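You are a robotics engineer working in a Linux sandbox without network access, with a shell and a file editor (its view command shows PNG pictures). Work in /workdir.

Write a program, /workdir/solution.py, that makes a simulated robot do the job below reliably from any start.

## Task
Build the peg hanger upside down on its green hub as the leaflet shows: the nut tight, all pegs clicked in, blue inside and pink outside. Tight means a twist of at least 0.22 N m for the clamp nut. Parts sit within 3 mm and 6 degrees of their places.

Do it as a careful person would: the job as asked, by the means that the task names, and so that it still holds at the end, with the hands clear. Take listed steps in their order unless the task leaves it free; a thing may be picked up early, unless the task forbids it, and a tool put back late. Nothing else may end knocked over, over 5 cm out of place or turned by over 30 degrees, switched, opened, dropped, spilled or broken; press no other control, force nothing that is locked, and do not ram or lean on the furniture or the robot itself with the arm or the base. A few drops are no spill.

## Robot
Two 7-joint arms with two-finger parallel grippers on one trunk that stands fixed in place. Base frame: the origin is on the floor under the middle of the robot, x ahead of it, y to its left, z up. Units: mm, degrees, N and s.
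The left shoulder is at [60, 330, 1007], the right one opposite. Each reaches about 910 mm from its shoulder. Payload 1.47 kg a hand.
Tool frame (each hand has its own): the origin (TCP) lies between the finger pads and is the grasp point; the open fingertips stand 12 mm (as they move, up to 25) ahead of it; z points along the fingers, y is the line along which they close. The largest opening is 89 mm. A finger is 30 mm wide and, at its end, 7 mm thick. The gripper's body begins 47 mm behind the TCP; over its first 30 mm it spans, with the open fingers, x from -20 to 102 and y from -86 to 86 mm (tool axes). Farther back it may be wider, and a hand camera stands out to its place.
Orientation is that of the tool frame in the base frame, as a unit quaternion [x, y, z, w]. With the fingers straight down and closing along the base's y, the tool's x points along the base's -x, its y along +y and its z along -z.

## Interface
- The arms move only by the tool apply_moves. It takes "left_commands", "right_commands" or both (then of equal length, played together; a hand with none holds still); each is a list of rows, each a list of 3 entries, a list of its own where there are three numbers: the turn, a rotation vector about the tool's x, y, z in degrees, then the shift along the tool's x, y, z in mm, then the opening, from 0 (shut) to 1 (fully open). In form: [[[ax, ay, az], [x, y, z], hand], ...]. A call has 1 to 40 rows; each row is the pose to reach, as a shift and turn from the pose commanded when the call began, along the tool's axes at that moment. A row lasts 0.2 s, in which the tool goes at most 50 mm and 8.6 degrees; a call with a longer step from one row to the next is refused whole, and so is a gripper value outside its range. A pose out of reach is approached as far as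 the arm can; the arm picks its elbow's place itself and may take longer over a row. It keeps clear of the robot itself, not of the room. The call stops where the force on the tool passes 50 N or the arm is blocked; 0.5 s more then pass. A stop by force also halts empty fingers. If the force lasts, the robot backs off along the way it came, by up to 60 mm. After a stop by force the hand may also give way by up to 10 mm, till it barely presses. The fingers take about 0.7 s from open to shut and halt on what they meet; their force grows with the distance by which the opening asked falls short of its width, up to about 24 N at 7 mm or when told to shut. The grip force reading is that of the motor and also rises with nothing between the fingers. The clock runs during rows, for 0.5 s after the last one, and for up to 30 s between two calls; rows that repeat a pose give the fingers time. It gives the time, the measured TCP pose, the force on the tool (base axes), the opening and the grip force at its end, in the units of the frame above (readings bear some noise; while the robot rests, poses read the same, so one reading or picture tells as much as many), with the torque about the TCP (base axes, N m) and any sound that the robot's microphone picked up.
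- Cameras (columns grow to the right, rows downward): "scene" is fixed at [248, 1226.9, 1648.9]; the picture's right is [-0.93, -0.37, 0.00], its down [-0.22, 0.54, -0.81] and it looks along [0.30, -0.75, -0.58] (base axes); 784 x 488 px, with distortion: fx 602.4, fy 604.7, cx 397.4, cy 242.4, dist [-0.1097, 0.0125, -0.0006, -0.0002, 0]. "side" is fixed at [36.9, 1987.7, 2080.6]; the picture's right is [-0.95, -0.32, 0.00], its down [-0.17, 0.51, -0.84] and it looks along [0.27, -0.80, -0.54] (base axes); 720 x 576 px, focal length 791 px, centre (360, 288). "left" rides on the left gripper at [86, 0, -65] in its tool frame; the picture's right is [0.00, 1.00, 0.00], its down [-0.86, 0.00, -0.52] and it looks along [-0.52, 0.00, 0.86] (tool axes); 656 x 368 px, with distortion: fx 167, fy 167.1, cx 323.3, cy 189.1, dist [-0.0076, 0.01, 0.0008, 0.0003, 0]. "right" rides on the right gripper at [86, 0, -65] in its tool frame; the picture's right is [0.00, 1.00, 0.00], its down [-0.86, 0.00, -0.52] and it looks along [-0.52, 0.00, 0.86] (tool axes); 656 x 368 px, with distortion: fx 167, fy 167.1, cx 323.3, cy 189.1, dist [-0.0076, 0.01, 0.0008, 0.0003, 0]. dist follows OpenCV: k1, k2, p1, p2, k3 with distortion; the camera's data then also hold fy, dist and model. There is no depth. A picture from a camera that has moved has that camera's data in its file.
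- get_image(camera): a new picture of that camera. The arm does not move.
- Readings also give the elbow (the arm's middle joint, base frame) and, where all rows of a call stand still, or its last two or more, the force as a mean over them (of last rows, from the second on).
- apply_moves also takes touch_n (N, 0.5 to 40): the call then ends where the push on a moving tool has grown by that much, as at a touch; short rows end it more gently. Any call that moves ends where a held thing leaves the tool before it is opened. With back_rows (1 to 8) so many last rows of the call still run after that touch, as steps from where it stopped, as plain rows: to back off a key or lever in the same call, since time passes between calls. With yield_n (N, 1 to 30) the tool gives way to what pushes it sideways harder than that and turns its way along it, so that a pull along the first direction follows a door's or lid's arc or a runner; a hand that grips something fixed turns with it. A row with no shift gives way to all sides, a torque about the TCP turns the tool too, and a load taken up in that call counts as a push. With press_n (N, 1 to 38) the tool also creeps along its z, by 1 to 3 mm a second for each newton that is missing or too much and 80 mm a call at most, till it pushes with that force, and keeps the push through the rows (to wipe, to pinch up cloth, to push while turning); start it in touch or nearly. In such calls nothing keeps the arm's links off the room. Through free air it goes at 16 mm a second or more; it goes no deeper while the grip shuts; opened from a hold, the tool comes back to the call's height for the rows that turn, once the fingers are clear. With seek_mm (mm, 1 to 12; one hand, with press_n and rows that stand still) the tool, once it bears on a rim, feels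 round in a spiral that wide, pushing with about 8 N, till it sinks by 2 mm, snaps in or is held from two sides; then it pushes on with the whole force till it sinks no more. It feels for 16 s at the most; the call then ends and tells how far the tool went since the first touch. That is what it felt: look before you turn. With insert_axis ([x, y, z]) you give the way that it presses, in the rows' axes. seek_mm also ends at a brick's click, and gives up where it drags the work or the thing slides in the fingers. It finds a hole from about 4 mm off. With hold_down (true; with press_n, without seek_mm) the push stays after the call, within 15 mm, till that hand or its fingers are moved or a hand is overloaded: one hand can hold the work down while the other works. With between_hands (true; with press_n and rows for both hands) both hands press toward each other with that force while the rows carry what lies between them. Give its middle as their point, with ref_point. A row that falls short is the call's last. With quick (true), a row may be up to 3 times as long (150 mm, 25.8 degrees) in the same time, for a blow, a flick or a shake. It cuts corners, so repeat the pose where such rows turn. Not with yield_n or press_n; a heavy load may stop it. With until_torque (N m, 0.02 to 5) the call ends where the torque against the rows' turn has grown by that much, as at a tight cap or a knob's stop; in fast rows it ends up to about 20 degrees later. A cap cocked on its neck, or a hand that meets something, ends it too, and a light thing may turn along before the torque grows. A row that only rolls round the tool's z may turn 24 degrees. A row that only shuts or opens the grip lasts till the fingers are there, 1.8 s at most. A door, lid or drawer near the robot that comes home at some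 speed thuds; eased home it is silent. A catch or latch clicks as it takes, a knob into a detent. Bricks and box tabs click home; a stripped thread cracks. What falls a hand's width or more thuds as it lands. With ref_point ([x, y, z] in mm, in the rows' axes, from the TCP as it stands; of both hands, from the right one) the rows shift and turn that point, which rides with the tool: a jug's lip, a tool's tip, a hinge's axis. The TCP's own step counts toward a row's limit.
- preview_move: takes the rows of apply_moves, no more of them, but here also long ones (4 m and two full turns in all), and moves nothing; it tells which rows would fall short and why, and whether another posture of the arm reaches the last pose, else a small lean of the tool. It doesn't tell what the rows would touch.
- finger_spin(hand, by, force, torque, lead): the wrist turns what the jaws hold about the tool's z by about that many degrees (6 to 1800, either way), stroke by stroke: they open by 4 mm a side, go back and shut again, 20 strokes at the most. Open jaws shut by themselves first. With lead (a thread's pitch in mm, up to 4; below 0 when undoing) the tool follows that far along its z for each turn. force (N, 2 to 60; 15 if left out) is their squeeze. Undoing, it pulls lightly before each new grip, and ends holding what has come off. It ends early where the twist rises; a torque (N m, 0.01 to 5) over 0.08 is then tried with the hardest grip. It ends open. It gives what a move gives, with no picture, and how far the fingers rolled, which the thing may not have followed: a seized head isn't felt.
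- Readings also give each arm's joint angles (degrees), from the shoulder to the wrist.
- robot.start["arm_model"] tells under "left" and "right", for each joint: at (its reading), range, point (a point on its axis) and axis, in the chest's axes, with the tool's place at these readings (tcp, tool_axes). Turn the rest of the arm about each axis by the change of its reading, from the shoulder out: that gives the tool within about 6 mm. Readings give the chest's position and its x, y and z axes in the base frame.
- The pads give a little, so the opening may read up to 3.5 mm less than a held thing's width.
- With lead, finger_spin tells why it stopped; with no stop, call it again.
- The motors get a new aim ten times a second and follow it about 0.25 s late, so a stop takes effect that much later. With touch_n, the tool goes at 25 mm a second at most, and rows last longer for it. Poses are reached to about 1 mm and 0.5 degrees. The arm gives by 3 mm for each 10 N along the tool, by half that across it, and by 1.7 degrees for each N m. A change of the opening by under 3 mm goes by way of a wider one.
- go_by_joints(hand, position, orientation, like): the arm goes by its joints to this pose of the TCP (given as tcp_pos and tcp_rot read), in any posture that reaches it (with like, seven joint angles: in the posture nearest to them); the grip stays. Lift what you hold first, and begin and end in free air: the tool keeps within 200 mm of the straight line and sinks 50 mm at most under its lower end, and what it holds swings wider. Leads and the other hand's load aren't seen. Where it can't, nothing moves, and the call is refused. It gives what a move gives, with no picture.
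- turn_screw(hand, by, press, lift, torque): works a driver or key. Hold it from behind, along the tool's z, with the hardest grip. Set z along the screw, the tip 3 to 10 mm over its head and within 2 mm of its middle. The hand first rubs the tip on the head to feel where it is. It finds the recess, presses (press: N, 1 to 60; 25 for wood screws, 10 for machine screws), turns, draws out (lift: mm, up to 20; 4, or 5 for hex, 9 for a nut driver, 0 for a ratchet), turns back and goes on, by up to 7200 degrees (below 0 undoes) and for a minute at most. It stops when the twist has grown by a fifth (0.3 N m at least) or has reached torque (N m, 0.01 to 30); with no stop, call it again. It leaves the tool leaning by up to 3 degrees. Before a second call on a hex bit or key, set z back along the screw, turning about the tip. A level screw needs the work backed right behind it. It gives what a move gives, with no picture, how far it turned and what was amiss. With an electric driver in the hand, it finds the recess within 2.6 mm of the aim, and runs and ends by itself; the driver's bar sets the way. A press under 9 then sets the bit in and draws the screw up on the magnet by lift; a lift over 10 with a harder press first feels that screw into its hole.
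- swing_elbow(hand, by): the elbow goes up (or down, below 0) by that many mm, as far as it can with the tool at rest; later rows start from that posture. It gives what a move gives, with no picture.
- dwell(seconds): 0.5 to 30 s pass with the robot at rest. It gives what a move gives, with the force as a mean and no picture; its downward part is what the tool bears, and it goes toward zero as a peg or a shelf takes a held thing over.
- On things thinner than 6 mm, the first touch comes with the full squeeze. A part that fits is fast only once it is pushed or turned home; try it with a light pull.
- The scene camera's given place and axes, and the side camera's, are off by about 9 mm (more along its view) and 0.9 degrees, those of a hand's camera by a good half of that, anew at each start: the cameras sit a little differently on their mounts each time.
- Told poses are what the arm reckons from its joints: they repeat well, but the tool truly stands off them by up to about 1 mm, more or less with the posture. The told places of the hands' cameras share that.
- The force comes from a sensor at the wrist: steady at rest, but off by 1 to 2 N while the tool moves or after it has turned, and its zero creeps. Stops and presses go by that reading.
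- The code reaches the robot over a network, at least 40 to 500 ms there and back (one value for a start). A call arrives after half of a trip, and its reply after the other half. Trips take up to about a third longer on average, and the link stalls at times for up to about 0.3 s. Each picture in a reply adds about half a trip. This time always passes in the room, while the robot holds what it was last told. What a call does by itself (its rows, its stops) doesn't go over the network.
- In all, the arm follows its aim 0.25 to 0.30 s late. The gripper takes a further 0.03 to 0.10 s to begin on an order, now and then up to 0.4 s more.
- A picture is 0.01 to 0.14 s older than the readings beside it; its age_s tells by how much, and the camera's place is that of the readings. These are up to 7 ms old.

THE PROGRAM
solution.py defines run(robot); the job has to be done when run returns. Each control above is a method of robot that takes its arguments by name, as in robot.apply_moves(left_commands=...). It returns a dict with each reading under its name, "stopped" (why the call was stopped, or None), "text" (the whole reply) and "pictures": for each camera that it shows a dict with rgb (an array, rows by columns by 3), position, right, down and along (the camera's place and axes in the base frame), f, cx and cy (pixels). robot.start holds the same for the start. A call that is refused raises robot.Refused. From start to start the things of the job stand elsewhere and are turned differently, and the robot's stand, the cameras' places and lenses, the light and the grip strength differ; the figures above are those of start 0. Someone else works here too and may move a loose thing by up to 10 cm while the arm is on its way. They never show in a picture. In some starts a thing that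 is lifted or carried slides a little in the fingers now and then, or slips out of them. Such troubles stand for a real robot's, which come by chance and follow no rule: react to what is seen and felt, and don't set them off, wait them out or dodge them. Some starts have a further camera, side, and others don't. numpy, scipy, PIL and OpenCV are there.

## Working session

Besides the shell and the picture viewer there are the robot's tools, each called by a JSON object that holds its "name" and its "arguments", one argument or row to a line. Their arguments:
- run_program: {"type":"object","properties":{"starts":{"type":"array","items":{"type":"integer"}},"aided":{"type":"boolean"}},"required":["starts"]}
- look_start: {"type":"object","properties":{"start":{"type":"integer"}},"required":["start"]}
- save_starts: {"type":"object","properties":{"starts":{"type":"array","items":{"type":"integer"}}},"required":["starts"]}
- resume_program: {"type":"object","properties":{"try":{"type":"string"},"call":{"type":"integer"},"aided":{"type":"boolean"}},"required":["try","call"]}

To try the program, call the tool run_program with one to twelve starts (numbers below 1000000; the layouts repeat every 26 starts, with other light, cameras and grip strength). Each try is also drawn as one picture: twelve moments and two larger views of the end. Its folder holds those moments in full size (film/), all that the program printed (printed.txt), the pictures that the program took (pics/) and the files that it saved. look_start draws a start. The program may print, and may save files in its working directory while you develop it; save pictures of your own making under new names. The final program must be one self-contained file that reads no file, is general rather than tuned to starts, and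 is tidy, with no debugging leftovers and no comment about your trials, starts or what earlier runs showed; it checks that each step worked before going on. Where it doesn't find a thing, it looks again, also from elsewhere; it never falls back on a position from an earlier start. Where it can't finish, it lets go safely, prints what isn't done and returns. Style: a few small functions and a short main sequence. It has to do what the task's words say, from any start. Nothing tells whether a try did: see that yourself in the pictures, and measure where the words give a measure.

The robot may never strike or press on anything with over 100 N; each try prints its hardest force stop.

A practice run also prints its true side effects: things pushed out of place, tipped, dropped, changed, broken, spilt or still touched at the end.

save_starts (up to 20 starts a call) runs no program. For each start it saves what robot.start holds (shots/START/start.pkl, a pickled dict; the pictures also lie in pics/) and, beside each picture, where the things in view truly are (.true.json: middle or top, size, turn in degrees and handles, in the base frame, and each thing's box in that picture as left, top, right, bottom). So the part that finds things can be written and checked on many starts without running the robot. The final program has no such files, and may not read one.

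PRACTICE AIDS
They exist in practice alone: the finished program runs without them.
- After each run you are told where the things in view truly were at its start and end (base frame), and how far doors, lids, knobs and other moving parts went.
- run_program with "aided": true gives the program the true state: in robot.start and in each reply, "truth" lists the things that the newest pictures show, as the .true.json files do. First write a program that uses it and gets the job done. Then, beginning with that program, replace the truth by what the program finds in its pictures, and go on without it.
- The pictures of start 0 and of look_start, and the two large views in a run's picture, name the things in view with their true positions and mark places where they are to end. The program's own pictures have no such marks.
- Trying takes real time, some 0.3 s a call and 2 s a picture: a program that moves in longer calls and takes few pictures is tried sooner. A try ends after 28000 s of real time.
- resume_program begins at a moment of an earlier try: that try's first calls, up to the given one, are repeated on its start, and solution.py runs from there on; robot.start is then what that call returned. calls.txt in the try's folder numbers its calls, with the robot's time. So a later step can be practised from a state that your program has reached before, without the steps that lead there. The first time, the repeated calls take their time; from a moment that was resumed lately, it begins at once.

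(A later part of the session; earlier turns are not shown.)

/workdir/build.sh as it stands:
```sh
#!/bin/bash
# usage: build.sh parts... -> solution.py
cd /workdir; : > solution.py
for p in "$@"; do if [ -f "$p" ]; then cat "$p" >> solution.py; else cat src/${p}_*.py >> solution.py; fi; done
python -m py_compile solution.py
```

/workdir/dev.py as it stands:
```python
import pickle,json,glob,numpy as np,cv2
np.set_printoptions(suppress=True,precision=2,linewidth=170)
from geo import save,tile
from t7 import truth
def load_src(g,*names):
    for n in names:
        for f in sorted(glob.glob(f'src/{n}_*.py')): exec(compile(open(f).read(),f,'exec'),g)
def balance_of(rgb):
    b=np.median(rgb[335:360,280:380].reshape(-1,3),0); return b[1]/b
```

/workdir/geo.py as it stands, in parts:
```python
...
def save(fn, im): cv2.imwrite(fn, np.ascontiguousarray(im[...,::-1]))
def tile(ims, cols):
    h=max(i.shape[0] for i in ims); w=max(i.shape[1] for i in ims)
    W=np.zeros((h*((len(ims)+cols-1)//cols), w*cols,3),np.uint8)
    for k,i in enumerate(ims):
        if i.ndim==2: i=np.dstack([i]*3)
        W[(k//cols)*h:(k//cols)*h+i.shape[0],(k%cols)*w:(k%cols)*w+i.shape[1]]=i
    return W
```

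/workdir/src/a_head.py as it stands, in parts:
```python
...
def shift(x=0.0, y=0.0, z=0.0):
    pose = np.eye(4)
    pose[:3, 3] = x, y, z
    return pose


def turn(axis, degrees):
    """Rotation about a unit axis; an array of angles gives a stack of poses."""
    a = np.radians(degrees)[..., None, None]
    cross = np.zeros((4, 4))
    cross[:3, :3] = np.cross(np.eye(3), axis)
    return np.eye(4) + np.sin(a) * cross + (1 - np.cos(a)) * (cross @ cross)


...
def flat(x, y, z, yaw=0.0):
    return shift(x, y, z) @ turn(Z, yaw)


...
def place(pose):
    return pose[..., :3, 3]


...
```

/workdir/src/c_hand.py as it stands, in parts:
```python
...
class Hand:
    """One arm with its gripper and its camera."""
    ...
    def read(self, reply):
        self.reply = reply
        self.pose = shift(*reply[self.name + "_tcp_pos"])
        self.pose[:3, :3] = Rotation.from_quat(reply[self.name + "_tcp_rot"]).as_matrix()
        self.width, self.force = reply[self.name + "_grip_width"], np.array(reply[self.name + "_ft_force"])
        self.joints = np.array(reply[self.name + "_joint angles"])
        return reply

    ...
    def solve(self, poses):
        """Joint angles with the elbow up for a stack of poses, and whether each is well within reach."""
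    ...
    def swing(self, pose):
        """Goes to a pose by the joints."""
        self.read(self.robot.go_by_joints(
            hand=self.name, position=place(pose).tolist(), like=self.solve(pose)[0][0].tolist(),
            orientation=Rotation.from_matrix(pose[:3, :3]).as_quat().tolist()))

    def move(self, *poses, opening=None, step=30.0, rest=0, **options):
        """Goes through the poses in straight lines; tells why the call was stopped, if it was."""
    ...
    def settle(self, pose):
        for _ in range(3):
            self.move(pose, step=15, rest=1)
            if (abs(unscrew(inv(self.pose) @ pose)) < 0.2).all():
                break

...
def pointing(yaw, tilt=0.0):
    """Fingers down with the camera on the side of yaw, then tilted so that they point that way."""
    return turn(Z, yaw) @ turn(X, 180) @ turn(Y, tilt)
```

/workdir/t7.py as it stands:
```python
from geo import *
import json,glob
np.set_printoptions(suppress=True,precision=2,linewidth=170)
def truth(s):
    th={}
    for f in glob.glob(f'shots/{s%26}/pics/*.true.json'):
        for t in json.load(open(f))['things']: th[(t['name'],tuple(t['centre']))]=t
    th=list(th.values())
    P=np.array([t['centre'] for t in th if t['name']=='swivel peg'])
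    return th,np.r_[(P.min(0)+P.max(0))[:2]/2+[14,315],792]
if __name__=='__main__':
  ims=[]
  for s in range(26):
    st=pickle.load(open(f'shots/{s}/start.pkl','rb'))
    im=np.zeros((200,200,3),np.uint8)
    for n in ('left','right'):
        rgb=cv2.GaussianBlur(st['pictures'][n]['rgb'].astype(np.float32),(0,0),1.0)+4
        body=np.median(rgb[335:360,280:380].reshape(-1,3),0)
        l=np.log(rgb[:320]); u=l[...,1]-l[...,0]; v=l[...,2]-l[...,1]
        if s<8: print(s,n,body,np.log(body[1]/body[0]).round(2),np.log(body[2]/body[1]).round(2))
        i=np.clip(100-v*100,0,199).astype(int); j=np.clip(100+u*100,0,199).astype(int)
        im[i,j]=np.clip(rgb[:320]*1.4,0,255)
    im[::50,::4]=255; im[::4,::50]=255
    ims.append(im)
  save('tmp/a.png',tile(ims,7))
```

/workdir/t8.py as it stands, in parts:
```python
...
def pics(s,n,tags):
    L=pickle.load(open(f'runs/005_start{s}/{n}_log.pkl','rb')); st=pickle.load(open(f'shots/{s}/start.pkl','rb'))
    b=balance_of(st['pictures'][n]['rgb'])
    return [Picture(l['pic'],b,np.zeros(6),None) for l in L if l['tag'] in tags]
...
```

```bash
cd /workdir && grep -v '^\(left\|right\|chest\)' runs/007_start0/printed.txt | cut -c1-330 | head -40; python -c "
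from dev import *
L=pickle.load(open('runs/007_start0/log.pkl','rb'))
print([l['tag'] for l in L])
ims=[cv2.resize(l['pic']['rgb'][40:330,128:528],None,fx=1.4,fy=1.4,interpolation=cv2.INTER_CUBIC) for l in L if l['tag'][-1] in '13']
save('tmp/a.png',tile(ims,3))
"
```

```text
arm 0 45 180 0
down t 18.9 p [-0.6  0.1  0.5] F [0.0, 0.1, 0.1] T [-0.02, 0.0, 0.0] w 41.4 None []
shut t 20.8 p [-0.7  0.1  0.6] F [-0.2, -0.3, 0.0] T [0.04, -0.02, 0.0] w 17.9 None []
over t 30.1 p [ 0.3  0.8 16.3] F [-0.4, -0.1, -0.2] T [0.01, -0.05, 0.01] w 17.9 None []
touch t 32.5 p [ 0.6 -0.3  7.8] F [-0.8, 0.1, 1.1] T [-0.01, -0.12, 0.0] w 17.9 stopped in row 7 (left hand): the force on the tool changed by as much as was asked; the commanded pose now lies on the row's line, as far along as the tool got []
seek t 40.8 p [-2.7  0.3  2.9] F [1.4, -0.1, 0.8] T [-0.03, -0.01, 0.0] w 17.9 stopped in row 3 (left hand): it sank and bears again, or is held from two sides; the commanded pose is now the measured one []
t: 40.8
arm 1 45 180 0
down t 56.4 p [ 0.1 -0.6  0. ] F [0.0, -0.1, 0.1] T [0.02, 0.0, 0.0] w 42.2 None []
shut t 57.7 p [-0.  -0.6  0. ] F [0.2, -0.1, 0.0] T [0.01, 0.04, -0.01] w 17.9 None []
over t 67.5 p [ 0.  -0.2 15.2] F [-0.2, -0.2, -0.1] T [0.02, -0.02, 0.0] w 17.9 None []
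touch t 69.7 p [ 0.1 -0.4 10.3] F [-0.1, -0.5, -0.2] T [0.01, 0.02, 0.0] w 17.9 stopped in row 5 (left hand): the force on the tool changed by as much as was asked; the commanded pose now lies on the row's line, as far along as the tool got []
seek t 87.9 p [-0.4  0.2  0.6] F [-7.4, -9.3, 7.3] T [0.04, 0.01, -0.03] w 17.9 None []
t: 87.9
arm 2 45 180 0
down t 103.2 p [-0.5 -0.4  0.1] F [-0.2, -0.1, 0.1] T [0.01, -0.04, 0.01] w 42.2 None []
shut t 104.5 p [-0.5 -0.4  0.3] F [0.2, 0.1, 0.0] T [-0.02, 0.0, 0.0] w 17.9 None []
over t 113.3 p [-0.   0.2 16.3] F [-0.1, -0.1, -0.1] T [0.02, -0.02, 0.0] w 17.9 None []
touch t 116.5 p [0.3 0.2 1.1] F [0.3, 0.0, 0.1] T [-0.04, -0.03, 0.01] w 17.9 stopped in row 9 (left hand): the force on the tool changed by as much as was asked; the commanded pose now lies on the row's line, as far along as the tool got []
arm 3 45 180 0
down t 131.1 p [ 0.5  0.  -0.3] F [0.1, 0.2, 0.0] T [-0.03, 0.0, 0.0] w 42.2 None []
shut t 132.5 p [ 0.5 -0.1 -0.4] F [0.1, -0.2, 0.0] T [0.03, 0.0, 0.01] w 17.9 None []
over t 144.2 p [ 0.2  0.2 16.2] F [0.7, 0.2, 0.1] T [-0.02, 0.08, -0.01] w 17.9 None []
touch t 147.2 p [ 0.2 -0.3  0.6] F [0.3, 0.1, 0.4] T [-0.04, 0.07, 0.02] w 17.9 stopped in row 9 (left hand): the force on the tool changed by as much as was asked; the commanded pose now lies on the row's line, as far along as the tool got []
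t: 151.4
['pre0', 'held0', 'over0', 'touch0', 'seek0', 'left0', 'pre1', 'held1', 'over1', 'touch1', 'seek1', 'left1', 'pre2', 'held2', 'over2', 'touch2', 'left2', 'pre3', 'held3', 'over3', 'touch3', 'left3']
```

View /workdir/tmp/a.png

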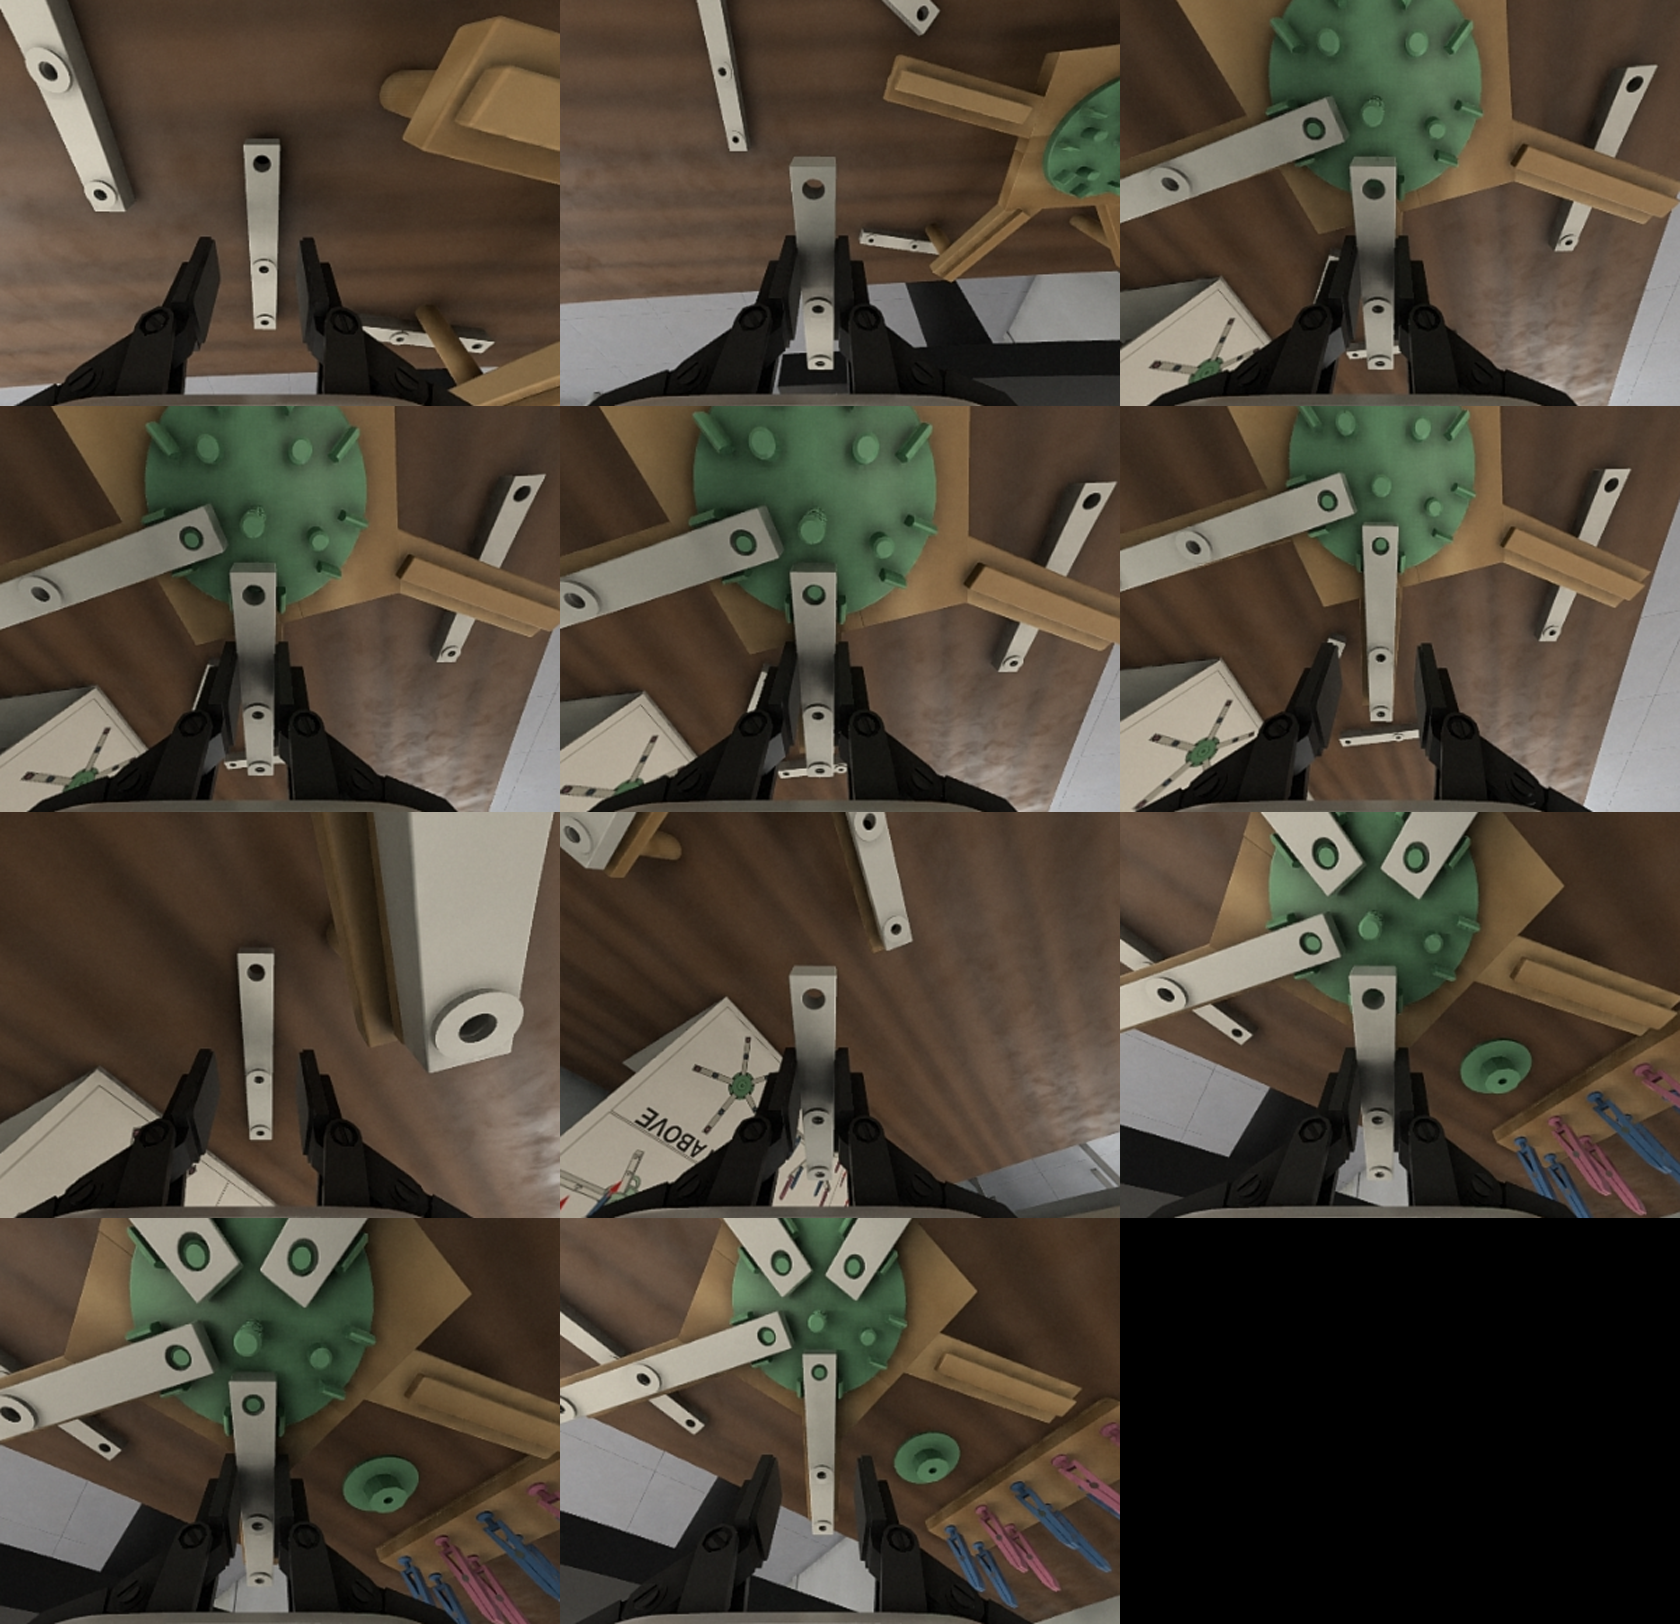

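```bash
cd /workdir && cat > tmp/m2.py <<'EOF'

import pickle
LOG = []
OUT = open('out.txt', 'w')
def snap(h, tag):
    r = h.robot.get_image(camera=h.name)
    LOG.append(dict(tag=tag, hand=h.name, pic=r['pictures'][h.name], tool=h.pose.copy(), w=h.width, truth=r.get('truth')))
KNOWN = ('t:', 'left_', 'right_', 'chest', 'left joints', 'right joints')
def say(h, tag, ref=None):
    r = h.reply
    print(tag, 't', r['t'], 'p', np.round(place(h.pose) if ref is None else place(h.pose) - place(ref), 1), 'F', r[h.name + '_ft_force'], 'T', r[h.name + '_ft_torque'], 'w', h.width, [l[:230] for l in r['text'].split('\n') if not l.startswith(KNOWN)], file=OUT, flush=True)
def run(robot):
    try: main(robot)
    finally: pickle.dump(LOG, open('log.pkl', 'wb'))
def main(robot):
    L, R = Hand(robot, 'left'), Hand(robot, 'right')
    th = robot.start['truth']
    hub = flat(642.3, 99.8, 793.5)
    R.swing(shift(400, -400, 1050) @ pointing(0)); L.swing(shift(400, 400, 1050) @ pointing(0))
    arms = [flat(*t['centre'][:2], 720, t['yaw']) @ shift(-66.5) for t in th if t['name'] == 'hanger arm']
    arms.sort(key=lambda a: a[1, 3] < 200)
    h = L
    for i, arm in enumerate(arms):
        goal = hub @ turn(Z, 72 * i) @ shift(27.5)
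        best = None
        for s in ((45, 55) if i < 4 else (112,)):
          for flip in (180, 0)[::1 if i < 4 else -1]:
            for tilt in (0, 15, -15, 30, -30, 40, -40):
                g = shift(s, 0, 2.5 + 16 * abs(np.sin(np.radians(tilt)))) @ pointing(flip, tilt) @ shift(z=-24)
                q, ok = h.solve([arm @ g, shift(z=130) @ arm @ g, goal @ g, shift(z=60) @ goal @ g])
                if ok.all() and best is None: best = g
        g = best
        if i == 4: g = shift(124, 0, 2.5) @ pointing(0, 0) @ shift(z=-24)
        h.swing(shift(z=150) @ arm @ g)
        h.move(shift(z=70) @ arm @ g, opening=36); h.settle(shift(z=30) @ arm @ g); snap(h, f'pre{i}')
        h.move(arm @ g, step=10, touch_n=6); say(h, 'down', arm @ g)
        h.move(opening=0)
        if i == 4:
            h.move(shift(z=10) @ arm @ g, shift(z=10) @ arm @ shift(110) @ g, shift(z=150) @ arm @ shift(110) @ g)
        else: h.move(shift(z=150) @ arm @ g)
        snap(h, f'held{i}')
        h.swing(shift(z=80) @ goal @ g)
        h.move(shift(z=16) @ goal @ g); h.settle(shift(z=16) @ goal @ g); snap(h, f'over{i}'); say(h, 'over', goal @ g)
        h.move(shift(z=-1) @ goal @ g, step=2, touch_n=2); say(h, 'touch', goal @ g); snap(h, f'touch{i}')
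        if h.pose[2, 3] - (goal @ g)[2, 3] > 3:
            h.move(rest=2, press_n=3, seek_mm=3, insert_axis=(h.pose[:3, :3].T @ -Z).tolist()); say(h, 'seek', goal @ g); snap(h, f'seek{i}')
            h.move(goal @ g, step=1)
        h.move(opening=40); 
        h.move(shift(z=40) @ h.pose); snap(h, f'left{i}')
        h.move(shift(z=60) @ h.pose)
    h.swing(shift(400, 400, 1050) @ pointing(0))
    h = R
    t = [t for t in th if t['name'] == 'clamp nut'][0]
    nut = flat(*t['centre'][:2], 720, t['yaw'] - 45)
    g = shift(z=30) @ pointing(0)
    h.swing(shift(z=150) @ nut @ g); h.move(shift(z=40) @ nut @ g, opening=50); h.settle(shift(z=40) @ nut @ g); snap(h, 'nutpre')
    h.move(nut @ g, step=10, touch_n=6); say(h, 'down', nut @ g)
    h.move(opening=0); say(h, 'shut', nut @ g); snap(h, 'nutshut')
    h.move(shift(z=150) @ nut @ g); snap(h, 'nutheld')
    goal = hub @ shift(z=12) @ turn(Z, 30) @ g
    h.swing(shift(z=60) @ goal); h.move(shift(z=17) @ goal); h.settle(shift(z=17) @ goal); snap(h, 'nutover')
    h.move(goal, step=2, touch_n=3); say(h, 'touch', goal); snap(h, 'nuttouch')
    h.move(rest=2, press_n=6, seek_mm=3); say(h, 'seek', goal); snap(h, 'nutseek')
    for k in range(6):
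        h.read(robot.finger_spin(hand=h.name, by=360, force=20, torque=0.3, lead=2)); say(h, 'spin', goal); snap(h, f'spin{k}')
        if 'twist' in h.reply['text'] or 'tight' in h.reply['text']: break
    h.opening = 50
    h.move(shift(z=40) @ h.pose); snap(h, 'nutleft'); h.move(shift(z=100) @ h.pose); snap(h, 'nutleft2')
EOF
./build.sh a b c tmp/m2.py
```

```text
(no output)
```

{"name": "run_program", "arguments": {
  "starts": [0],
  "aided": true
}}

```text
start 0: the program crashed; ended at 151 s after 107 calls; force stops 0; side effects: ph arm2 is still touched; picture: runs/008_start0/film.png
truly, at the start (base frame, mm): hanger arm middle [537.0, 418.0, 727.0], turned 44.0 degrees; hanger arm middle [597.0, 323.0, 727.0], turned 175.0 degrees; hanger arm middle [500.0, 210.0, 727.0], turned 75.0 degrees; hanger arm middle [718.0, 401.0, 727.0], turned 175.0 degrees; hanger arm middle [779.0, 285.0, 727.0], turned 51.0 degrees; swivel peg middle [532.0, -185.0, 767.0], turned 0.0 degrees; swivel peg middle [580.0, -185.0, 767.0], turned 0.0 degrees; swivel peg middle [628.0, -245.0, 767.0], turned 0.0 degrees; swivel peg middle [676.0, -185.0, 767.0], turned 0.0 degrees; swivel peg middle [532.0, -245.0, 767.0], turned 0.0 degrees; swivel peg middle [724.0, -245.0, 767.0], turned 0.0 degrees; swivel peg middle [628.0, -185.0, 767.0], turned 0.0 degrees; swivel peg middle [724.0, -185.0, 767.0], turned 0.0 degrees; swivel peg middle [676.0, -245.0, 767.0], turned 0.0 degrees; swivel peg middle [580.0, -245.0, 767.0], turned 0.0 degrees; clamp nut middle [588.0, -83.0, 731.0], turned 47.0 degrees
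truly, at the end (base frame, mm): hanger arm middle [737.0, 101.0, 801.0], turned 0.0 degrees; hanger arm middle [672.0, 190.0, 801.0], turned 72.0 degrees; hanger arm middle [529.0, 316.0, 877.0], turned 75.0 degrees; hanger arm middle [567.0, 156.0, 801.0], turned 144.0 degrees; hanger arm middle [568.0, 46.0, 801.0], turned -144.0 degrees; swivel peg middle [532.0, -185.0, 767.0], turned 0.0 degrees; swivel peg middle [580.0, -185.0, 767.0], turned 0.0 degrees; swivel peg middle [628.0, -245.0, 767.0], turned 0.0 degrees; swivel peg middle [676.0, -185.0, 767.0], turned 0.0 degrees; swivel peg middle [532.0, -245.0, 767.0], turned 0.0 degrees; swivel peg middle [724.0, -245.0, 767.0], turned 0.0 degrees; swivel peg middle [628.0, -185.0, 767.0], turned 0.0 degrees; swivel peg middle [724.0, -185.0, 767.0], turned 0.0 degrees; swivel peg middle [676.0, -245.0, 767.0], turned 0.0 degrees; swivel peg middle [580.0, -245.0, 767.0], turned 0.0 degrees; clamp nut middle [588.0, -83.0, 731.0], turned 47.0 degrees
Traceback (most recent call last):
  File "solution.py", line 301, in run
    try: main(robot)
         ~~~~^^^^^^^
  File "solution.py", line 330, in main
    h.swing(shift(z=80) @ goal @ g)
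    ~~~~~~~^^^^^^^^^^^^^^^^^^^^^^^^
  File "solution.py", line 259, in swing
    self.read(self.robot.go_by_joints(
              ~~~~~~~~~~~~~~~~~~~~~~~^
Refused: it found no way there; nothing moved
```

```bash
cd /workdir; sed 's/; the commanded pose[^'"'"']*//' runs/008_start0/out.txt
```

```text
down t 18.9 p [ 0.2 -0.4 -0.6] F [0.3, 0.3, 0.5] T [-0.05, 0.03, 0.0] w 36.1 []
over t 29.8 p [-0.2 -1.  15.8] F [-0.6, 0.2, 0.0] T [-0.02, -0.07, 0.0] w 17.9 []
touch t 32.6 p [-0.3 -0.2 -0.1] F [0.1, 0.4, 0.5] T [-0.06, 0.05, -0.01] w 17.9 []
down t 49.0 p [ 0.3 -0.1  0. ] F [0.3, 0.0, 0.3] T [0.01, 0.05, 0.0] w 36.1 []
over t 60.0 p [ 0.1 -0.1 16. ] F [-0.1, 0.0, 0.1] T [-0.01, -0.01, 0.0] w 17.9 []
touch t 62.0 p [-0.  -0.3 10.9] F [-0.6, -0.3, 0.5] T [-0.07, -0.01, 0.0] w 17.9 ["stopped in row 5 (left hand): the force on the tool changed by as much as was asked's line, as far along as the tool got"]
seek t 65.9 p [-0.  -0.8  0.9] F [0.1, 0.2, 0.6] T [-0.06, 0.06, -0.01] w 17.9 ['the left tool went since the first touch: [-0.1, -0.4, -9.7]', 'stopped in row 3 (left hand): it sank and bears again, or is held from two sides']
down t 81.7 p [ 0.2  0.6 -0.1] F [0.1, -0.1, 0.1] T [0.02, 0.01, -0.01] w 36.1 []
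over t 91.9 p [ 0.3 -0.  16.3] F [-0.1, -0.1, -0.1] T [0.01, -0.01, -0.01] w 17.9 []
touch t 95.0 p [-0.2 -0.1  0. ] F [-0.2, -0.1, 0.0] T [0.04, 0.0, 0.02] w 17.9 ["stopped in row 9 (left hand): the force on the tool changed by as much as was asked's line, as far along as the tool got"]
down t 111.5 p [0.3 0.  0.2] F [0.0, 0.0, 0.2] T [0.0, 0.01, 0.01] w 36.1 []
over t 124.3 p [-0.2 -0.1 16.3] F [0.5, 0.0, -0.2] T [0.0, 0.06, -0.01] w 17.9 []
touch t 126.5 p [-0.1 -0.2 10.3] F [-0.3, -0.6, -0.2] T [0.07, -0.02, 0.0] w 17.9 ["stopped in row 5 (left hand): the force on the tool changed by as much as was asked's line, as far along as the tool got"]
seek t 130.3 p [ 0.1 -0.2  0.7] F [-0.1, -0.4, 0.5] T [0.05, -0.05, -0.02] w 17.9 ['the left tool went since the first touch: [-0.3, 0.8, -9.5]', 'stopped in row 3 (left hand): it sank and bears again, or is held from two sides']
down t 146.0 p [-0.1  0.7  0.2] F [0.1, -0.7, 0.1] T [0.1, 0.02, 0.01] w 36.1 []
```

```bash
cd /workdir && python - <<'EOF'
s=open('tmp/m2.py').read()
s=s.replace("turn(Z, 72 * i) @ shift(27.5)","turn(Z, 72 * (0, 1, 4, 3, 2)[i]) @ shift(27.5)")
s=s.replace("; snap(h, f'pre{i}')","").replace("        snap(h, f'held{i}')\n","").replace("; snap(h, f'touch{i}')","").replace("; snap(h, f'seek{i}')","")
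s+='''    pegs = sorted([t['centre'] for t in th if t['name'] == 'swivel peg'])
    for i, (c, a, r) in enumerate(zip(pegs, (216, 288, 216), (73, 73, 131))):
        peg = flat(c[0], c[1], 727); g = shift(z=(85, 70, 60)[i]) @ pointing(0)
        goal = hub @ turn(Z, a) @ shift(27.5 + r, 0, 5) @ turn(Z, 180 * (a < 270)) @ g
        h.swing(shift(z=110) @ peg @ g); h.move(shift(z=50) @ peg @ g, opening=36); h.settle(shift(z=45) @ peg @ g); snap(h, f'pegpre{i}')
        h.move(peg @ g, step=10, touch_n=6); h.move(opening=0); say(h, 'shut', peg @ g)
        h.move(shift(z=175) @ peg @ g); snap(h, f'pegheld{i}')
        h.swing(shift(z=105) @ goal); h.move(shift(z=14) @ goal); h.settle(shift(z=14) @ goal); snap(h, f'pegover{i}')
        h.move(goal, step=1.5, touch_n=2); say(h, 'touch', goal); snap(h, f'pegtouch{i}')
        h.move(rest=2, press_n=(10, 18, 25)[i], seek_mm=4); say(h, 'seek', goal); snap(h, f'pegseek{i}')
        h.move(shift(z=3) @ h.pose, step=1, touch_n=5); say(h, 'pull', goal)
        h.move(shift(z=-2) @ h.pose, step=1, touch_n=5); say(h, 'back', goal)
        h.move(opening=36); h.move(shift(z=60) @ h.pose); snap(h, f'pegleft{i}'); h.move(shift(z=40) @ h.pose)
'''
open('tmp/m2.py','w').write(s)
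EOF
./build.sh a b c tmp/m2.py
```

```text
(no output)
```

{"name": "run_program", "arguments": {
  "starts": [0],
  "aided": true
}}

```text
start 0: the program crashed; ended at 193 s after 112 calls; force stops 0; side effects: ph knob is still touched; picture: runs/009_start0/film.png
truly, at the start (base frame, mm): hanger arm middle [537.0, 418.0, 727.0], turned 44.0 degrees; hanger arm middle [597.0, 323.0, 727.0], turned 175.0 degrees; hanger arm middle [500.0, 210.0, 727.0], turned 75.0 degrees; hanger arm middle [718.0, 401.0, 727.0], turned 175.0 degrees; hanger arm middle [779.0, 285.0, 727.0], turned 51.0 degrees; swivel peg middle [532.0, -185.0, 767.0], turned 0.0 degrees; swivel peg middle [580.0, -185.0, 767.0], turned 0.0 degrees; swivel peg middle [628.0, -245.0, 767.0], turned 0.0 degrees; swivel peg middle [676.0, -185.0, 767.0], turned 0.0 degrees; swivel peg middle [532.0, -245.0, 767.0], turned 0.0 degrees; swivel peg middle [724.0, -245.0, 767.0], turned 0.0 degrees; swivel peg middle [628.0, -185.0, 767.0], turned 0.0 degrees; swivel peg middle [724.0, -185.0, 767.0], turned 0.0 degrees; swivel peg middle [676.0, -245.0, 767.0], turned 0.0 degrees; swivel peg middle [580.0, -245.0, 767.0], turned 0.0 degrees; clamp nut middle [588.0, -83.0, 731.0], turned 47.0 degrees
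truly, at the end (base frame, mm): hanger arm middle [737.0, 100.0, 801.0], turned 0.0 degrees; hanger arm middle [672.0, 189.0, 801.0], turned 72.0 degrees; hanger arm middle [505.0, 226.0, 727.0], turned 75.0 degrees; hanger arm middle [672.0, 11.0, 801.0], turned -72.0 degrees; hanger arm middle [568.0, 46.0, 801.0], turned -144.0 degrees; swivel peg middle [532.0, -185.0, 767.0], turned 0.0 degrees; swivel peg middle [580.0, -185.0, 767.0], turned 0.0 degrees; swivel peg middle [628.0, -245.0, 767.0], turned 0.0 degrees; swivel peg middle [676.0, -185.0, 767.0], turned 0.0 degrees; swivel peg middle [532.0, -245.0, 767.0], turned 0.0 degrees; swivel peg middle [724.0, -245.0, 767.0], turned 0.0 degrees; swivel peg middle [628.0, -185.0, 767.0], turned 0.0 degrees; swivel peg middle [724.0, -185.0, 767.0], turned 0.0 degrees; swivel peg middle [676.0, -245.0, 767.0], turned 0.0 degrees; swivel peg middle [580.0, -245.0, 767.0], turned 0.0 degrees; clamp nut middle [587.0, -82.0, 881.0], turned 46.0 degrees
Traceback (most recent call last):
  File "solution.py", line 301, in run
    try: main(robot)
         ~~~~^^^^^^^
  File "solution.py", line 348, in main
    h.swing(shift(z=60) @ goal); h.move(shift(z=17) @ goal); h.settle(shift(z=17) @ goal); snap(h, 'nutover')
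    ~~~~~~~^^^^^^^^^^^^^^^^^^^^
  File "solution.py", line 259, in swing
    self.read(self.robot.go_by_joints(
              ~~~~~~~~~~~~~~~~~~~~~~~^
Refused: it found no way there; nothing moved
```

```bash
cd /workdir; sed 's/; the commanded pose[^]]*//; s/the force on the tool changed by as much as was asked/TOUCH/' runs/009_start0/out.txt | tail -n +12
```

```text
touch t 126.1 p [ 0.1 -0.5  8.5] F [-0.3, -0.3, 0.5] T [-0.02, 0.02, 0.0] w 17.9 ["stopped in row 6 (left hand): TOUCH]
seek t 141.5 p [0.2 1.9 2.5] F [-0.7, -0.7, -0.1] T [-0.04, 0.05, 0.0] w 17.9 ['the left tool went since the first touch: [-0.1, 2.4, -5.7]', 'stopped in row 3 (left hand): it sank and bears again, or is held from two sides]
down t 157.5 p [-0.1  0.6  0. ] F [0.0, -0.1, 0.1] T [0.02, 0.0, 0.01] w 36.1 []
over t 168.3 p [-0.1 -0.6 16.1] F [-0.3, 0.0, 0.3] T [0.0, -0.04, 0.0] w 0.0 []
touch t 171.2 p [-0.1 -0.2 -1.3] F [0.0, 0.1, 0.1] T [-0.01, 0.01, -0.01] w 0.0 []
down t 188.9 p [ 0.3 -0.2  0.3] F [-0.2, -0.2, 0.1] T [0.04, -0.03, 0.01] w 50.2 []
shut t 190.5 p [0.  0.  0.2] F [-0.3, -0.3, -0.5] T [0.03, -0.04, 0.01] w 33.4 []
```

```bash
cd /workdir && cat > tmp/spy.py <<'EOF'

import pickle, time as _time
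class Spy:
    """dev only: logs every call"""
    KNOWN = ('t:', 'left_', 'right_', 'chest', 'left joints', 'right joints')
    def __init__(s, robot):
        s.robot, s.start, s.n, s.out, s.pics = robot, robot.start, 0, open('trace.txt', 'w'), []
        s.clock = _time.process_time()
    def note(s, *a): print('   #', *a, file=s.out, flush=True)
    def __getattr__(s, name):
        def call(**k):
            cpu = _time.process_time() - s.clock
            hand = k.get('hand') or k.get('camera') or ('left' if 'left_commands' in k else 'right')
            rows = k.get(hand + '_commands')
            opts = {a: np.round(b, 2).tolist() for a, b in k.items() if a not in ('hand', 'camera', 'orientation', 'like') and 'commands' not in a}
            try: r = getattr(s.robot, name)(**k)
            except Exception as e:
                print('REFUSED', name, hand, opts, e, file=s.out, flush=True); raise
            s.n += 1
            if name == 'get_image':
                s.pics.append(dict(n=s.n, hand=hand, pic=r['pictures'][hand], truth=r.get('truth')))
                print(s.n, 'pic', hand, len(s.pics) - 1, f'cpu {cpu:.1f}' if cpu > 1 else '', file=s.out, flush=True)
            else:
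                extra = [l.split('; the commanded')[0].replace('the force on the tool changed by as much as was asked', 'TOUCH')[:200] for l in r['text'].split('\n') if not l.startswith(s.KNOWN)]
                print(s.n, r.get('t'), name[:5], hand[0], f'{len(rows)}r' if rows else '', opts or '', r.get(hand + '_tcp_pos'), 'F', r.get(hand + '_ft_force'), 'w', r.get(hand + '_grip_width'), extra or '', f'cpu {cpu:.1f}' if cpu > 1 else '', file=s.out, flush=True)
            s.clock = _time.process_time()
            return r
        return call
_run = run
def run(robot):
    global SPY
    SPY = Spy(robot)
    try: _run(SPY)
    finally: pickle.dump(SPY.pics, open('pics.pkl', 'wb'))
EOF
python - <<'EOF'
s=open('/workdir/tmp/m2.py').read()
s=s.replace("    h.swing(shift(400, 400, 1050) @ pointing(0))\n    h = R\n","")
s=s.replace("    pegs = sorted(","    h.swing(shift(400, 400, 1050) @ pointing(0)); h = R\n    pegs = sorted(")
s=s.replace("turn(Z, 30) @ g","turn(Z, -20) @ g")
open('/workdir/tmp/m2.py','w').write(s)
EOF
./build.sh a b c tmp/m2.py tmp/spy.py
```

```text
(no output)
```

{"name": "run_program", "arguments": {
  "starts": [0],
  "aided": true
}}

```text
start 0: the program crashed; ended at 488 s after 177 calls; force stops 0; side effects: ph blue0 is still touched; picture: runs/010_start0/film.png
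truly, at the start (base frame, mm): hanger arm middle [537.0, 418.0, 727.0], turned 44.0 degrees; hanger arm middle [597.0, 323.0, 727.0], turned 175.0 degrees; hanger arm middle [500.0, 210.0, 727.0], turned 75.0 degrees; hanger arm middle [718.0, 401.0, 727.0], turned 175.0 degrees; hanger arm middle [779.0, 285.0, 727.0], turned 51.0 degrees; swivel peg middle [532.0, -185.0, 767.0], turned 0.0 degrees; swivel peg middle [580.0, -185.0, 767.0], turned 0.0 degrees; swivel peg middle [628.0, -245.0, 767.0], turned 0.0 degrees; swivel peg middle [676.0, -185.0, 767.0], turned 0.0 degrees; swivel peg middle [532.0, -245.0, 767.0], turned 0.0 degrees; swivel peg middle [724.0, -245.0, 767.0], turned 0.0 degrees; swivel peg middle [628.0, -185.0, 767.0], turned 0.0 degrees; swivel peg middle [724.0, -185.0, 767.0], turned 0.0 degrees; swivel peg middle [676.0, -245.0, 767.0], turned 0.0 degrees; swivel peg middle [580.0, -245.0, 767.0], turned 0.0 degrees; clamp nut middle [588.0, -83.0, 731.0], turned 47.0 degrees
truly, at the end (base frame, mm): hanger arm middle [736.0, 102.0, 801.0], turned 1.0 degrees; hanger arm middle [671.0, 189.0, 801.0], turned 73.0 degrees; hanger arm middle [566.0, 153.0, 801.0], turned 147.0 degrees; hanger arm middle [674.0, 12.0, 801.0], turned -71.0 degrees; hanger arm middle [569.0, 42.0, 801.0], turned -141.0 degrees; swivel peg middle [532.0, -185.0, 943.0], turned 0.0 degrees; swivel peg middle [580.0, -185.0, 767.0], turned 0.0 degrees; swivel peg middle [628.0, -245.0, 767.0], turned 0.0 degrees; swivel peg middle [676.0, -185.0, 767.0], turned 0.0 degrees; swivel peg middle [590.0, 63.0, 815.0], turned -60.0 degrees; swivel peg middle [724.0, -245.0, 767.0], turned 0.0 degrees; swivel peg middle [628.0, -185.0, 767.0], turned 0.0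 degrees; swivel peg middle [724.0, -185.0, 767.0], turned 0.0 degrees; swivel peg middle [676.0, -245.0, 767.0], turned 0.0 degrees; swivel peg middle [580.0, -245.0, 767.0], turned 0.0 degrees; clamp nut middle [643.0, 100.0, 817.0], turned 12.0 degrees
Traceback (most recent call last):
  File "solution.py", line 400, in run
    try: _run(SPY)
         ~~~~^^^^^
  File "solution.py", line 301, in run
    try: main(robot)
         ~~~~^^^^^^^
  File "solution.py", line 362, in main
    h.swing(shift(z=105) @ goal); h.move(shift(z=14) @ goal); h.settle(shift(z=14) @ goal); snap(h, f'pegover{i}')
    ~~~~~~~^^^^^^^^^^^^^^^^^^^^^
  File "solution.py", line 259, in swing
    self.read(self.robot.go_by_joints(
              ~~~~~~~~~~~~~~~~~~~~~~~^
  File "solution.py", line 383, in call
    try: r = getattr(s.robot, name)(**k)
             ~~~~~~~~~~~~~~~~~~~~~~^^^^^
Refused: it found no way there; nothing moved
```

```bash
cd /workdir; grep -n 'left the\|sound' runs/010_start0/trace.txt | cut -c1-300; sed 's/; the commanded pose[^]]*//; s/the force on the tool changed by as much as was asked/TOUCH/' runs/010_start0/out.txt | tail -n +14
```

```text
touch t 155.9 p [ 0.6 -0.2  0.8] F [-0.1, 0.4, 1.4] T [-0.1, 0.07, -0.01] w 17.9 ["stopped in row 9 (left hand): TOUCH]
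down t 170.2 p [ 0.1 -0.6  0.1] F [0.2, 0.0, 0.0] T [0.01, 0.04, 0.0] w 36.1 []
over t 181.5 p [ 0.2  0.5 16.6] F [-0.5, -0.6, -0.3] T [-0.02, -0.04, -0.07] w 17.9 []
touch t 183.7 p [0.7 0.3 8.8] F [0.0, 0.0, -0.2] T [-0.01, -0.02, 0.01] w 17.9 ["stopped in row 6 (left hand): TOUCH]
seek t 187.3 p [-0.   0.2  1.2] F [-0.1, -0.1, 0.6] T [0.02, -0.03, 0.0] w 17.9 ['the left tool went since the first touch: [-0.7, 0.6, -6.1]', 'stopped in row 3 (left hand): it sank and bears again, or is held from two sides]
down t 203.4 p [ 0.4 -0.3 -0.5] F [0.1, 0.1, 0.5] T [-0.02, 0.02, 0.0] w 49.8 []
shut t 205.4 p [ 0.5  0.1 -0.4] F [0.0, 0.1, 0.2] T [-0.03, -0.03, -0.01] w 33.4 []
touch t 218.2 p [ 0.7 -0.4  8.2] F [2.2, -2.3, -1.4] T [-0.07, -0.11, 0.02] w 33.1 ["stopped in row 7 (left hand): TOUCH]
seek t 235.9 p [ 2.5 -2.5  7.4] F [5.7, -2.5, 3.9] T [-0.07, -0.01, 0.03] w 32.3 ['the left tool went since the first touch: [1.4, -1.9, -0.2]']
spin t 265.9 p [-0.5 -0.4  6.8] F [-0.2, 0.0, -0.5] T [0.01, -0.04, 0.0] w 48.6 ['fingers rolled: 360.0', 'strokes: 4']
spin t 295.2 p [ 0.  -1.1  6.3] F [-0.1, 0.3, -0.4] T [-0.05, -0.01, -0.01] w 48.6 ['fingers rolled: 360.0', 'strokes: 4']
spin t 324.5 p [0.2 0.  6.4] F [0.0, 0.0, -0.2] T [0.0, -0.01, 0.0] w 48.6 ['fingers rolled: 360.0', 'strokes: 4']
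spin t 353.9 p [ 0.1 -1.4  8.7] F [0.4, -0.2, -0.6] T [0.03, 0.05, 0.0] w 48.6 ['fingers rolled: 360.0', 'strokes: 4']
spin t 383.1 p [ 0.1 -1.6 10.8] F [0.2, -0.3, -0.5] T [0.05, 0.02, 0.01] w 48.6 ['fingers rolled: 360.0', 'strokes: 4']
spin t 419.9 p [ 0.6 -2.4 11.8] F [0.2, -0.2, -0.2] T [0.03, 0.0, 0.0] w 48.6 ['fingers rolled: 350.0', 'strokes: 5', 'stopped: the twist at the wrist rose to the torque asked for']
shut t 436.6 p [ 0.5  0.1 -0.5] F [0.3, 0.3, -0.3] T [-0.04, 0.05, -0.01] w 12.2 []
touch t 447.7 p [-0.1  0.6 10.8] F [0.0, -0.4, 0.4] T [0.04, -0.01, 0.0] w 12.2 ["stopped in row 5 (right hand): TOUCH]
seek t 465.4 p [-0.1  0.7  9.1] F [0.0, 1.2, 8.0] T [0.12, -0.01, 0.0] w 12.2 ['the right tool went since the first touch: [-0.5, 0.3, -1.8]']
pull t 467.2 p [0.  0.3 9.1] F [1.0, 1.6, 4.3] T [0.06, -0.15, -0.02] w 12.2 []
back t 468.6 p [0.2 0.3 9.1] F [-0.6, 0.4, 6.0] T [0.02, 0.09, -0.01] w 12.2 []
shut t 485.3 p [ 0.4 -0.2 -0.5] F [-0.4, -0.2, -0.1] T [0.03, -0.06, 0.01] w 12.2 []
```

```bash
cd /workdir && python -c "
from dev import *
L=pickle.load(open('runs/010_start0/log.pkl','rb'))
print([l['tag'] for l in L])
for l in L:
    if l['tag'][:3] in('nut','spi'): print(l['tag'],[(t['centre'],t['yaw'],t['tilt']) for t in l['truth'] if t['name']=='clamp nut'],l['tool'][:3,3])
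    if l['tag'][:3] in('peg',): print(l['tag'],[(t['centre'],t['yaw'],t['tilt']) for t in l['truth'] if t['name']=='swivel peg' and t['centre'][2]>770],l['tool'][:3,3])
ims=[cv2.resize(l['pic']['rgb'][90:330,178:478],None,fx=1.4,fy=1.4,interpolation=cv2.INTER_CUBIC) for l in L if l['tag'] in 'nutpre nutshut nutover nuttouch spin0 spin5 nutleft pegpre0 pegover0 pegtouch0 pegseek0 pegleft0'.split()]
save('tmp/a.png',tile(ims,4))
"; sed -n '/seek_mm/p' runs/010_start0/trace.txt | tail -3 | cut -c1-250; tail -32 runs/010_start0/trace.txt | cut -c1-200
```

```text
['over0', 'left0', 'over1', 'left1', 'over2', 'left2', 'over3', 'left3', 'over4', 'left4', 'nutpre', 'nutshut', 'nutheld', 'nutover', 'nuttouch', 'nutseek', 'spin0', 'spin1', 'spin2', 'spin3', 'spin4', 'spin5', 'nutleft', 'nutleft2', 'pegpre0', 'pegheld0', 'pegover0', 'pegtouch0', 'pegseek0', 'pegleft0', 'pegpre1', 'pegheld1']
nutpre [([588.0, -83.0, 731.0], 47.0, 0)] [587.9 -83.1 790. ]
nutshut [([588.0, -83.0, 731.0], 46.0, 0)] [588.5 -82.9 749.6]
nutheld [([587.0, -83.0, 882.0], 46.0, 0)] [588.4 -83.8 901. ]
nutover [([642.0, 101.0, 833.0], 24.0, 1)] [643.3  99.6 851.9]
nuttouch [([642.0, 101.0, 825.0], 23.0, 1)] [643.   99.4 843.7]
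nutseek [([642.0, 100.0, 825.0], 14.0, 0)] [644.8  97.3 842.9]
spin0 [([643.0, 100.0, 823.0], 14.0, 0)] [641.8  99.4 842.3]
spin1 [([643.0, 100.0, 822.0], 14.0, 0)] [642.3  98.7 841.8]
spin2 [([643.0, 100.0, 821.0], 12.0, 0)] [642.5  99.8 841.9]
spin3 [([643.0, 100.0, 819.0], 12.0, 0)] [642.4  98.4 844.2]
spin4 [([643.0, 100.0, 818.0], 12.0, 0)] [642.4  98.2 846.3]
spin5 [([643.0, 100.0, 817.0], 12.0, 0)] [642.9  97.4 847.3]
nutleft [([643.0, 100.0, 817.0], 12.0, 0)] [643.2  97.6 887.4]
nutleft2 [([643.0, 100.0, 817.0], 12.0, 0)] [642.5  97.3 986.3]
pegpre0 [] [ 531.7 -245.1  857.3]
pegheld0 [([531.0, -245.0, 942.0], 0.0, 0)] [ 531.5 -245.1  987.5]
pegover0 [([560.0, 41.0, 851.0], 36.0, 0)] [561.   40.5 896.7]
pegtouch0 [([561.0, 41.0, 849.0], 36.0, 1)] [560.9  41.3 894.3]
pegseek0 [([559.0, 40.0, 848.0], 36.0, 5)] [560.9  41.4 892.6]
pegleft0 [([590.0, 63.0, 815.0], -60.0, 90)] [559.9  40.2 946.7]
pegpre1 [([590.0, 63.0, 815.0], -60.0, 90)] [ 531.  -185.   842.1]
pegheld1 [([532.0, -185.0, 944.0], 0.0, 0), ([590.0, 63.0, 815.0], -60.0, 90)] [ 532.  -185.4  972.2]
97 187.3 apply l 3r {'press_n': 3, 'seek_mm': 3, 'insert_axis': [-0.01, -0.0, 1.0]} [519.7, 189.0, 821.2] F [-0.1, -0.1, 0.6] w 17.9 ['the left tool went since the first touch: [-0.7, 0.6, -6.1]', 'stopped in row 3 (left hand): it sank and bears agai
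122 235.9 apply l 3r {'press_n': 6, 'seek_mm': 3} [644.8, 97.3, 842.9] F [5.7, -2.5, 3.9] w 32.3 ['the left tool went since the first touch: [1.4, -1.9, -0.2]'] 
159 465.4 apply r 3r {'press_n': 10, 'seek_mm': 4} [560.9, 41.4, 892.6] F [0.0, 1.2, 8.0] w 12.2 ['the right tool went since the first touch: [-0.5, 0.3, -1.8]'] 
146 pic right 24 
147 435.2 apply r 5r {'touch_n': 6} [532.4, -245.0, 811.6] F [0.0, 0.1, 0.3] w 36.1  
148 436.6 apply r 1r  [532.5, -244.9, 811.5] F [0.3, 0.3, -0.3] w 12.2  
149 438.5 apply r 6r  [531.5, -245.1, 987.5] F [0.1, 0.0, -0.6] w 12.2  
150 pic right 25 
151 440.6 go_by r  {'position': [560.99, 40.73, 988.5]} [560.9, 41.1, 988.7] F [0.1, -0.8, -0.3] w 12.2  
152 442.3 apply r 4r  [561.2, 40.6, 896.9] F [-0.1, 0.2, -0.1] w 12.2  
153 443.4 apply r 2r  [560.9, 40.4, 898.0] F [-0.1, -0.2, 0.2] w 12.2  
154 444.7 apply r 2r  [561.2, 40.9, 897.8] F [0.5, 0.1, 0.3] w 12.2  
155 445.8 apply r 2r  [561.0, 40.5, 896.7] F [0.5, 0.1, 0.0] w 12.2  
156 pic right 26 
157 447.7 apply r 9r {'touch_n': 2} [560.9, 41.3, 894.3] F [0.0, -0.4, 0.4] w 12.2 ['stopped in row 5 (right hand): TOUCH'] 
158 pic right 27 
159 465.4 apply r 3r {'press_n': 10, 'seek_mm': 4} [560.9, 41.4, 892.6] F [0.0, 1.2, 8.0] w 12.2 ['the right tool went since the first touch: [-0.5, 0.3, -1.8]'] 
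160 pic right 28 
161 467.2 apply r 4r {'touch_n': 5} [561.0, 41.0, 892.6] F [1.0, 1.6, 4.3] w 12.2  
162 468.6 apply r 3r {'touch_n': 5} [561.2, 41.0, 892.6] F [-0.6, 0.4, 6.0] w 12.2  
163 470.1 apply r 1r  [561.3, 41.0, 892.5] F [-0.1, 0.0, -0.3] w 36.5  
164 471.6 apply r 3r  [559.9, 40.2, 946.7] F [-0.6, -0.2, 0.0] w 36.5  
165 pic right 29 
166 473.1 apply r 2r  [560.2, 40.0, 986.6] F [-0.3, 0.3, 0.1] w 36.5  
167 475.6 go_by r  {'position': [532.0, -185.0, 907.0]} [532.2, -185.0, 907.2] F [0.1, 0.2, 0.0] w 36.5  
168 477.0 apply r 3r  [532.0, -183.9, 846.8] F [0.3, -0.2, 0.2] w 36.5  
169 478.1 apply r 2r  [531.7, -185.5, 842.1] F [-0.3, 0.3, 0.1] w 36.5  
170 480.0 apply r 2r  [532.8, -185.5, 842.0] F [-0.2, -0.1, 0.1] w 36.5  
171 481.1 apply r 2r  [531.0, -185.0, 842.1] F [0.1, -0.2, 0.3] w 36.5  
172 pic right 30 
173 484.0 apply r 5r {'touch_n': 6} [532.4, -185.2, 796.3] F [-0.5, -0.1, -0.3] w 36.5  
174 485.3 apply r 1r  [532.4, -185.2, 796.5] F [-0.4, -0.2, -0.1] w 12.2  
175 487.2 apply r 6r  [532.0, -185.4, 972.2] F [-0.8, 0.2, -0.2] w 12.2  
176 pic right 31 
REFUSED go_by_joints right {'position': [673.36, 4.22, 973.5]} it found no way there; nothing moved
```

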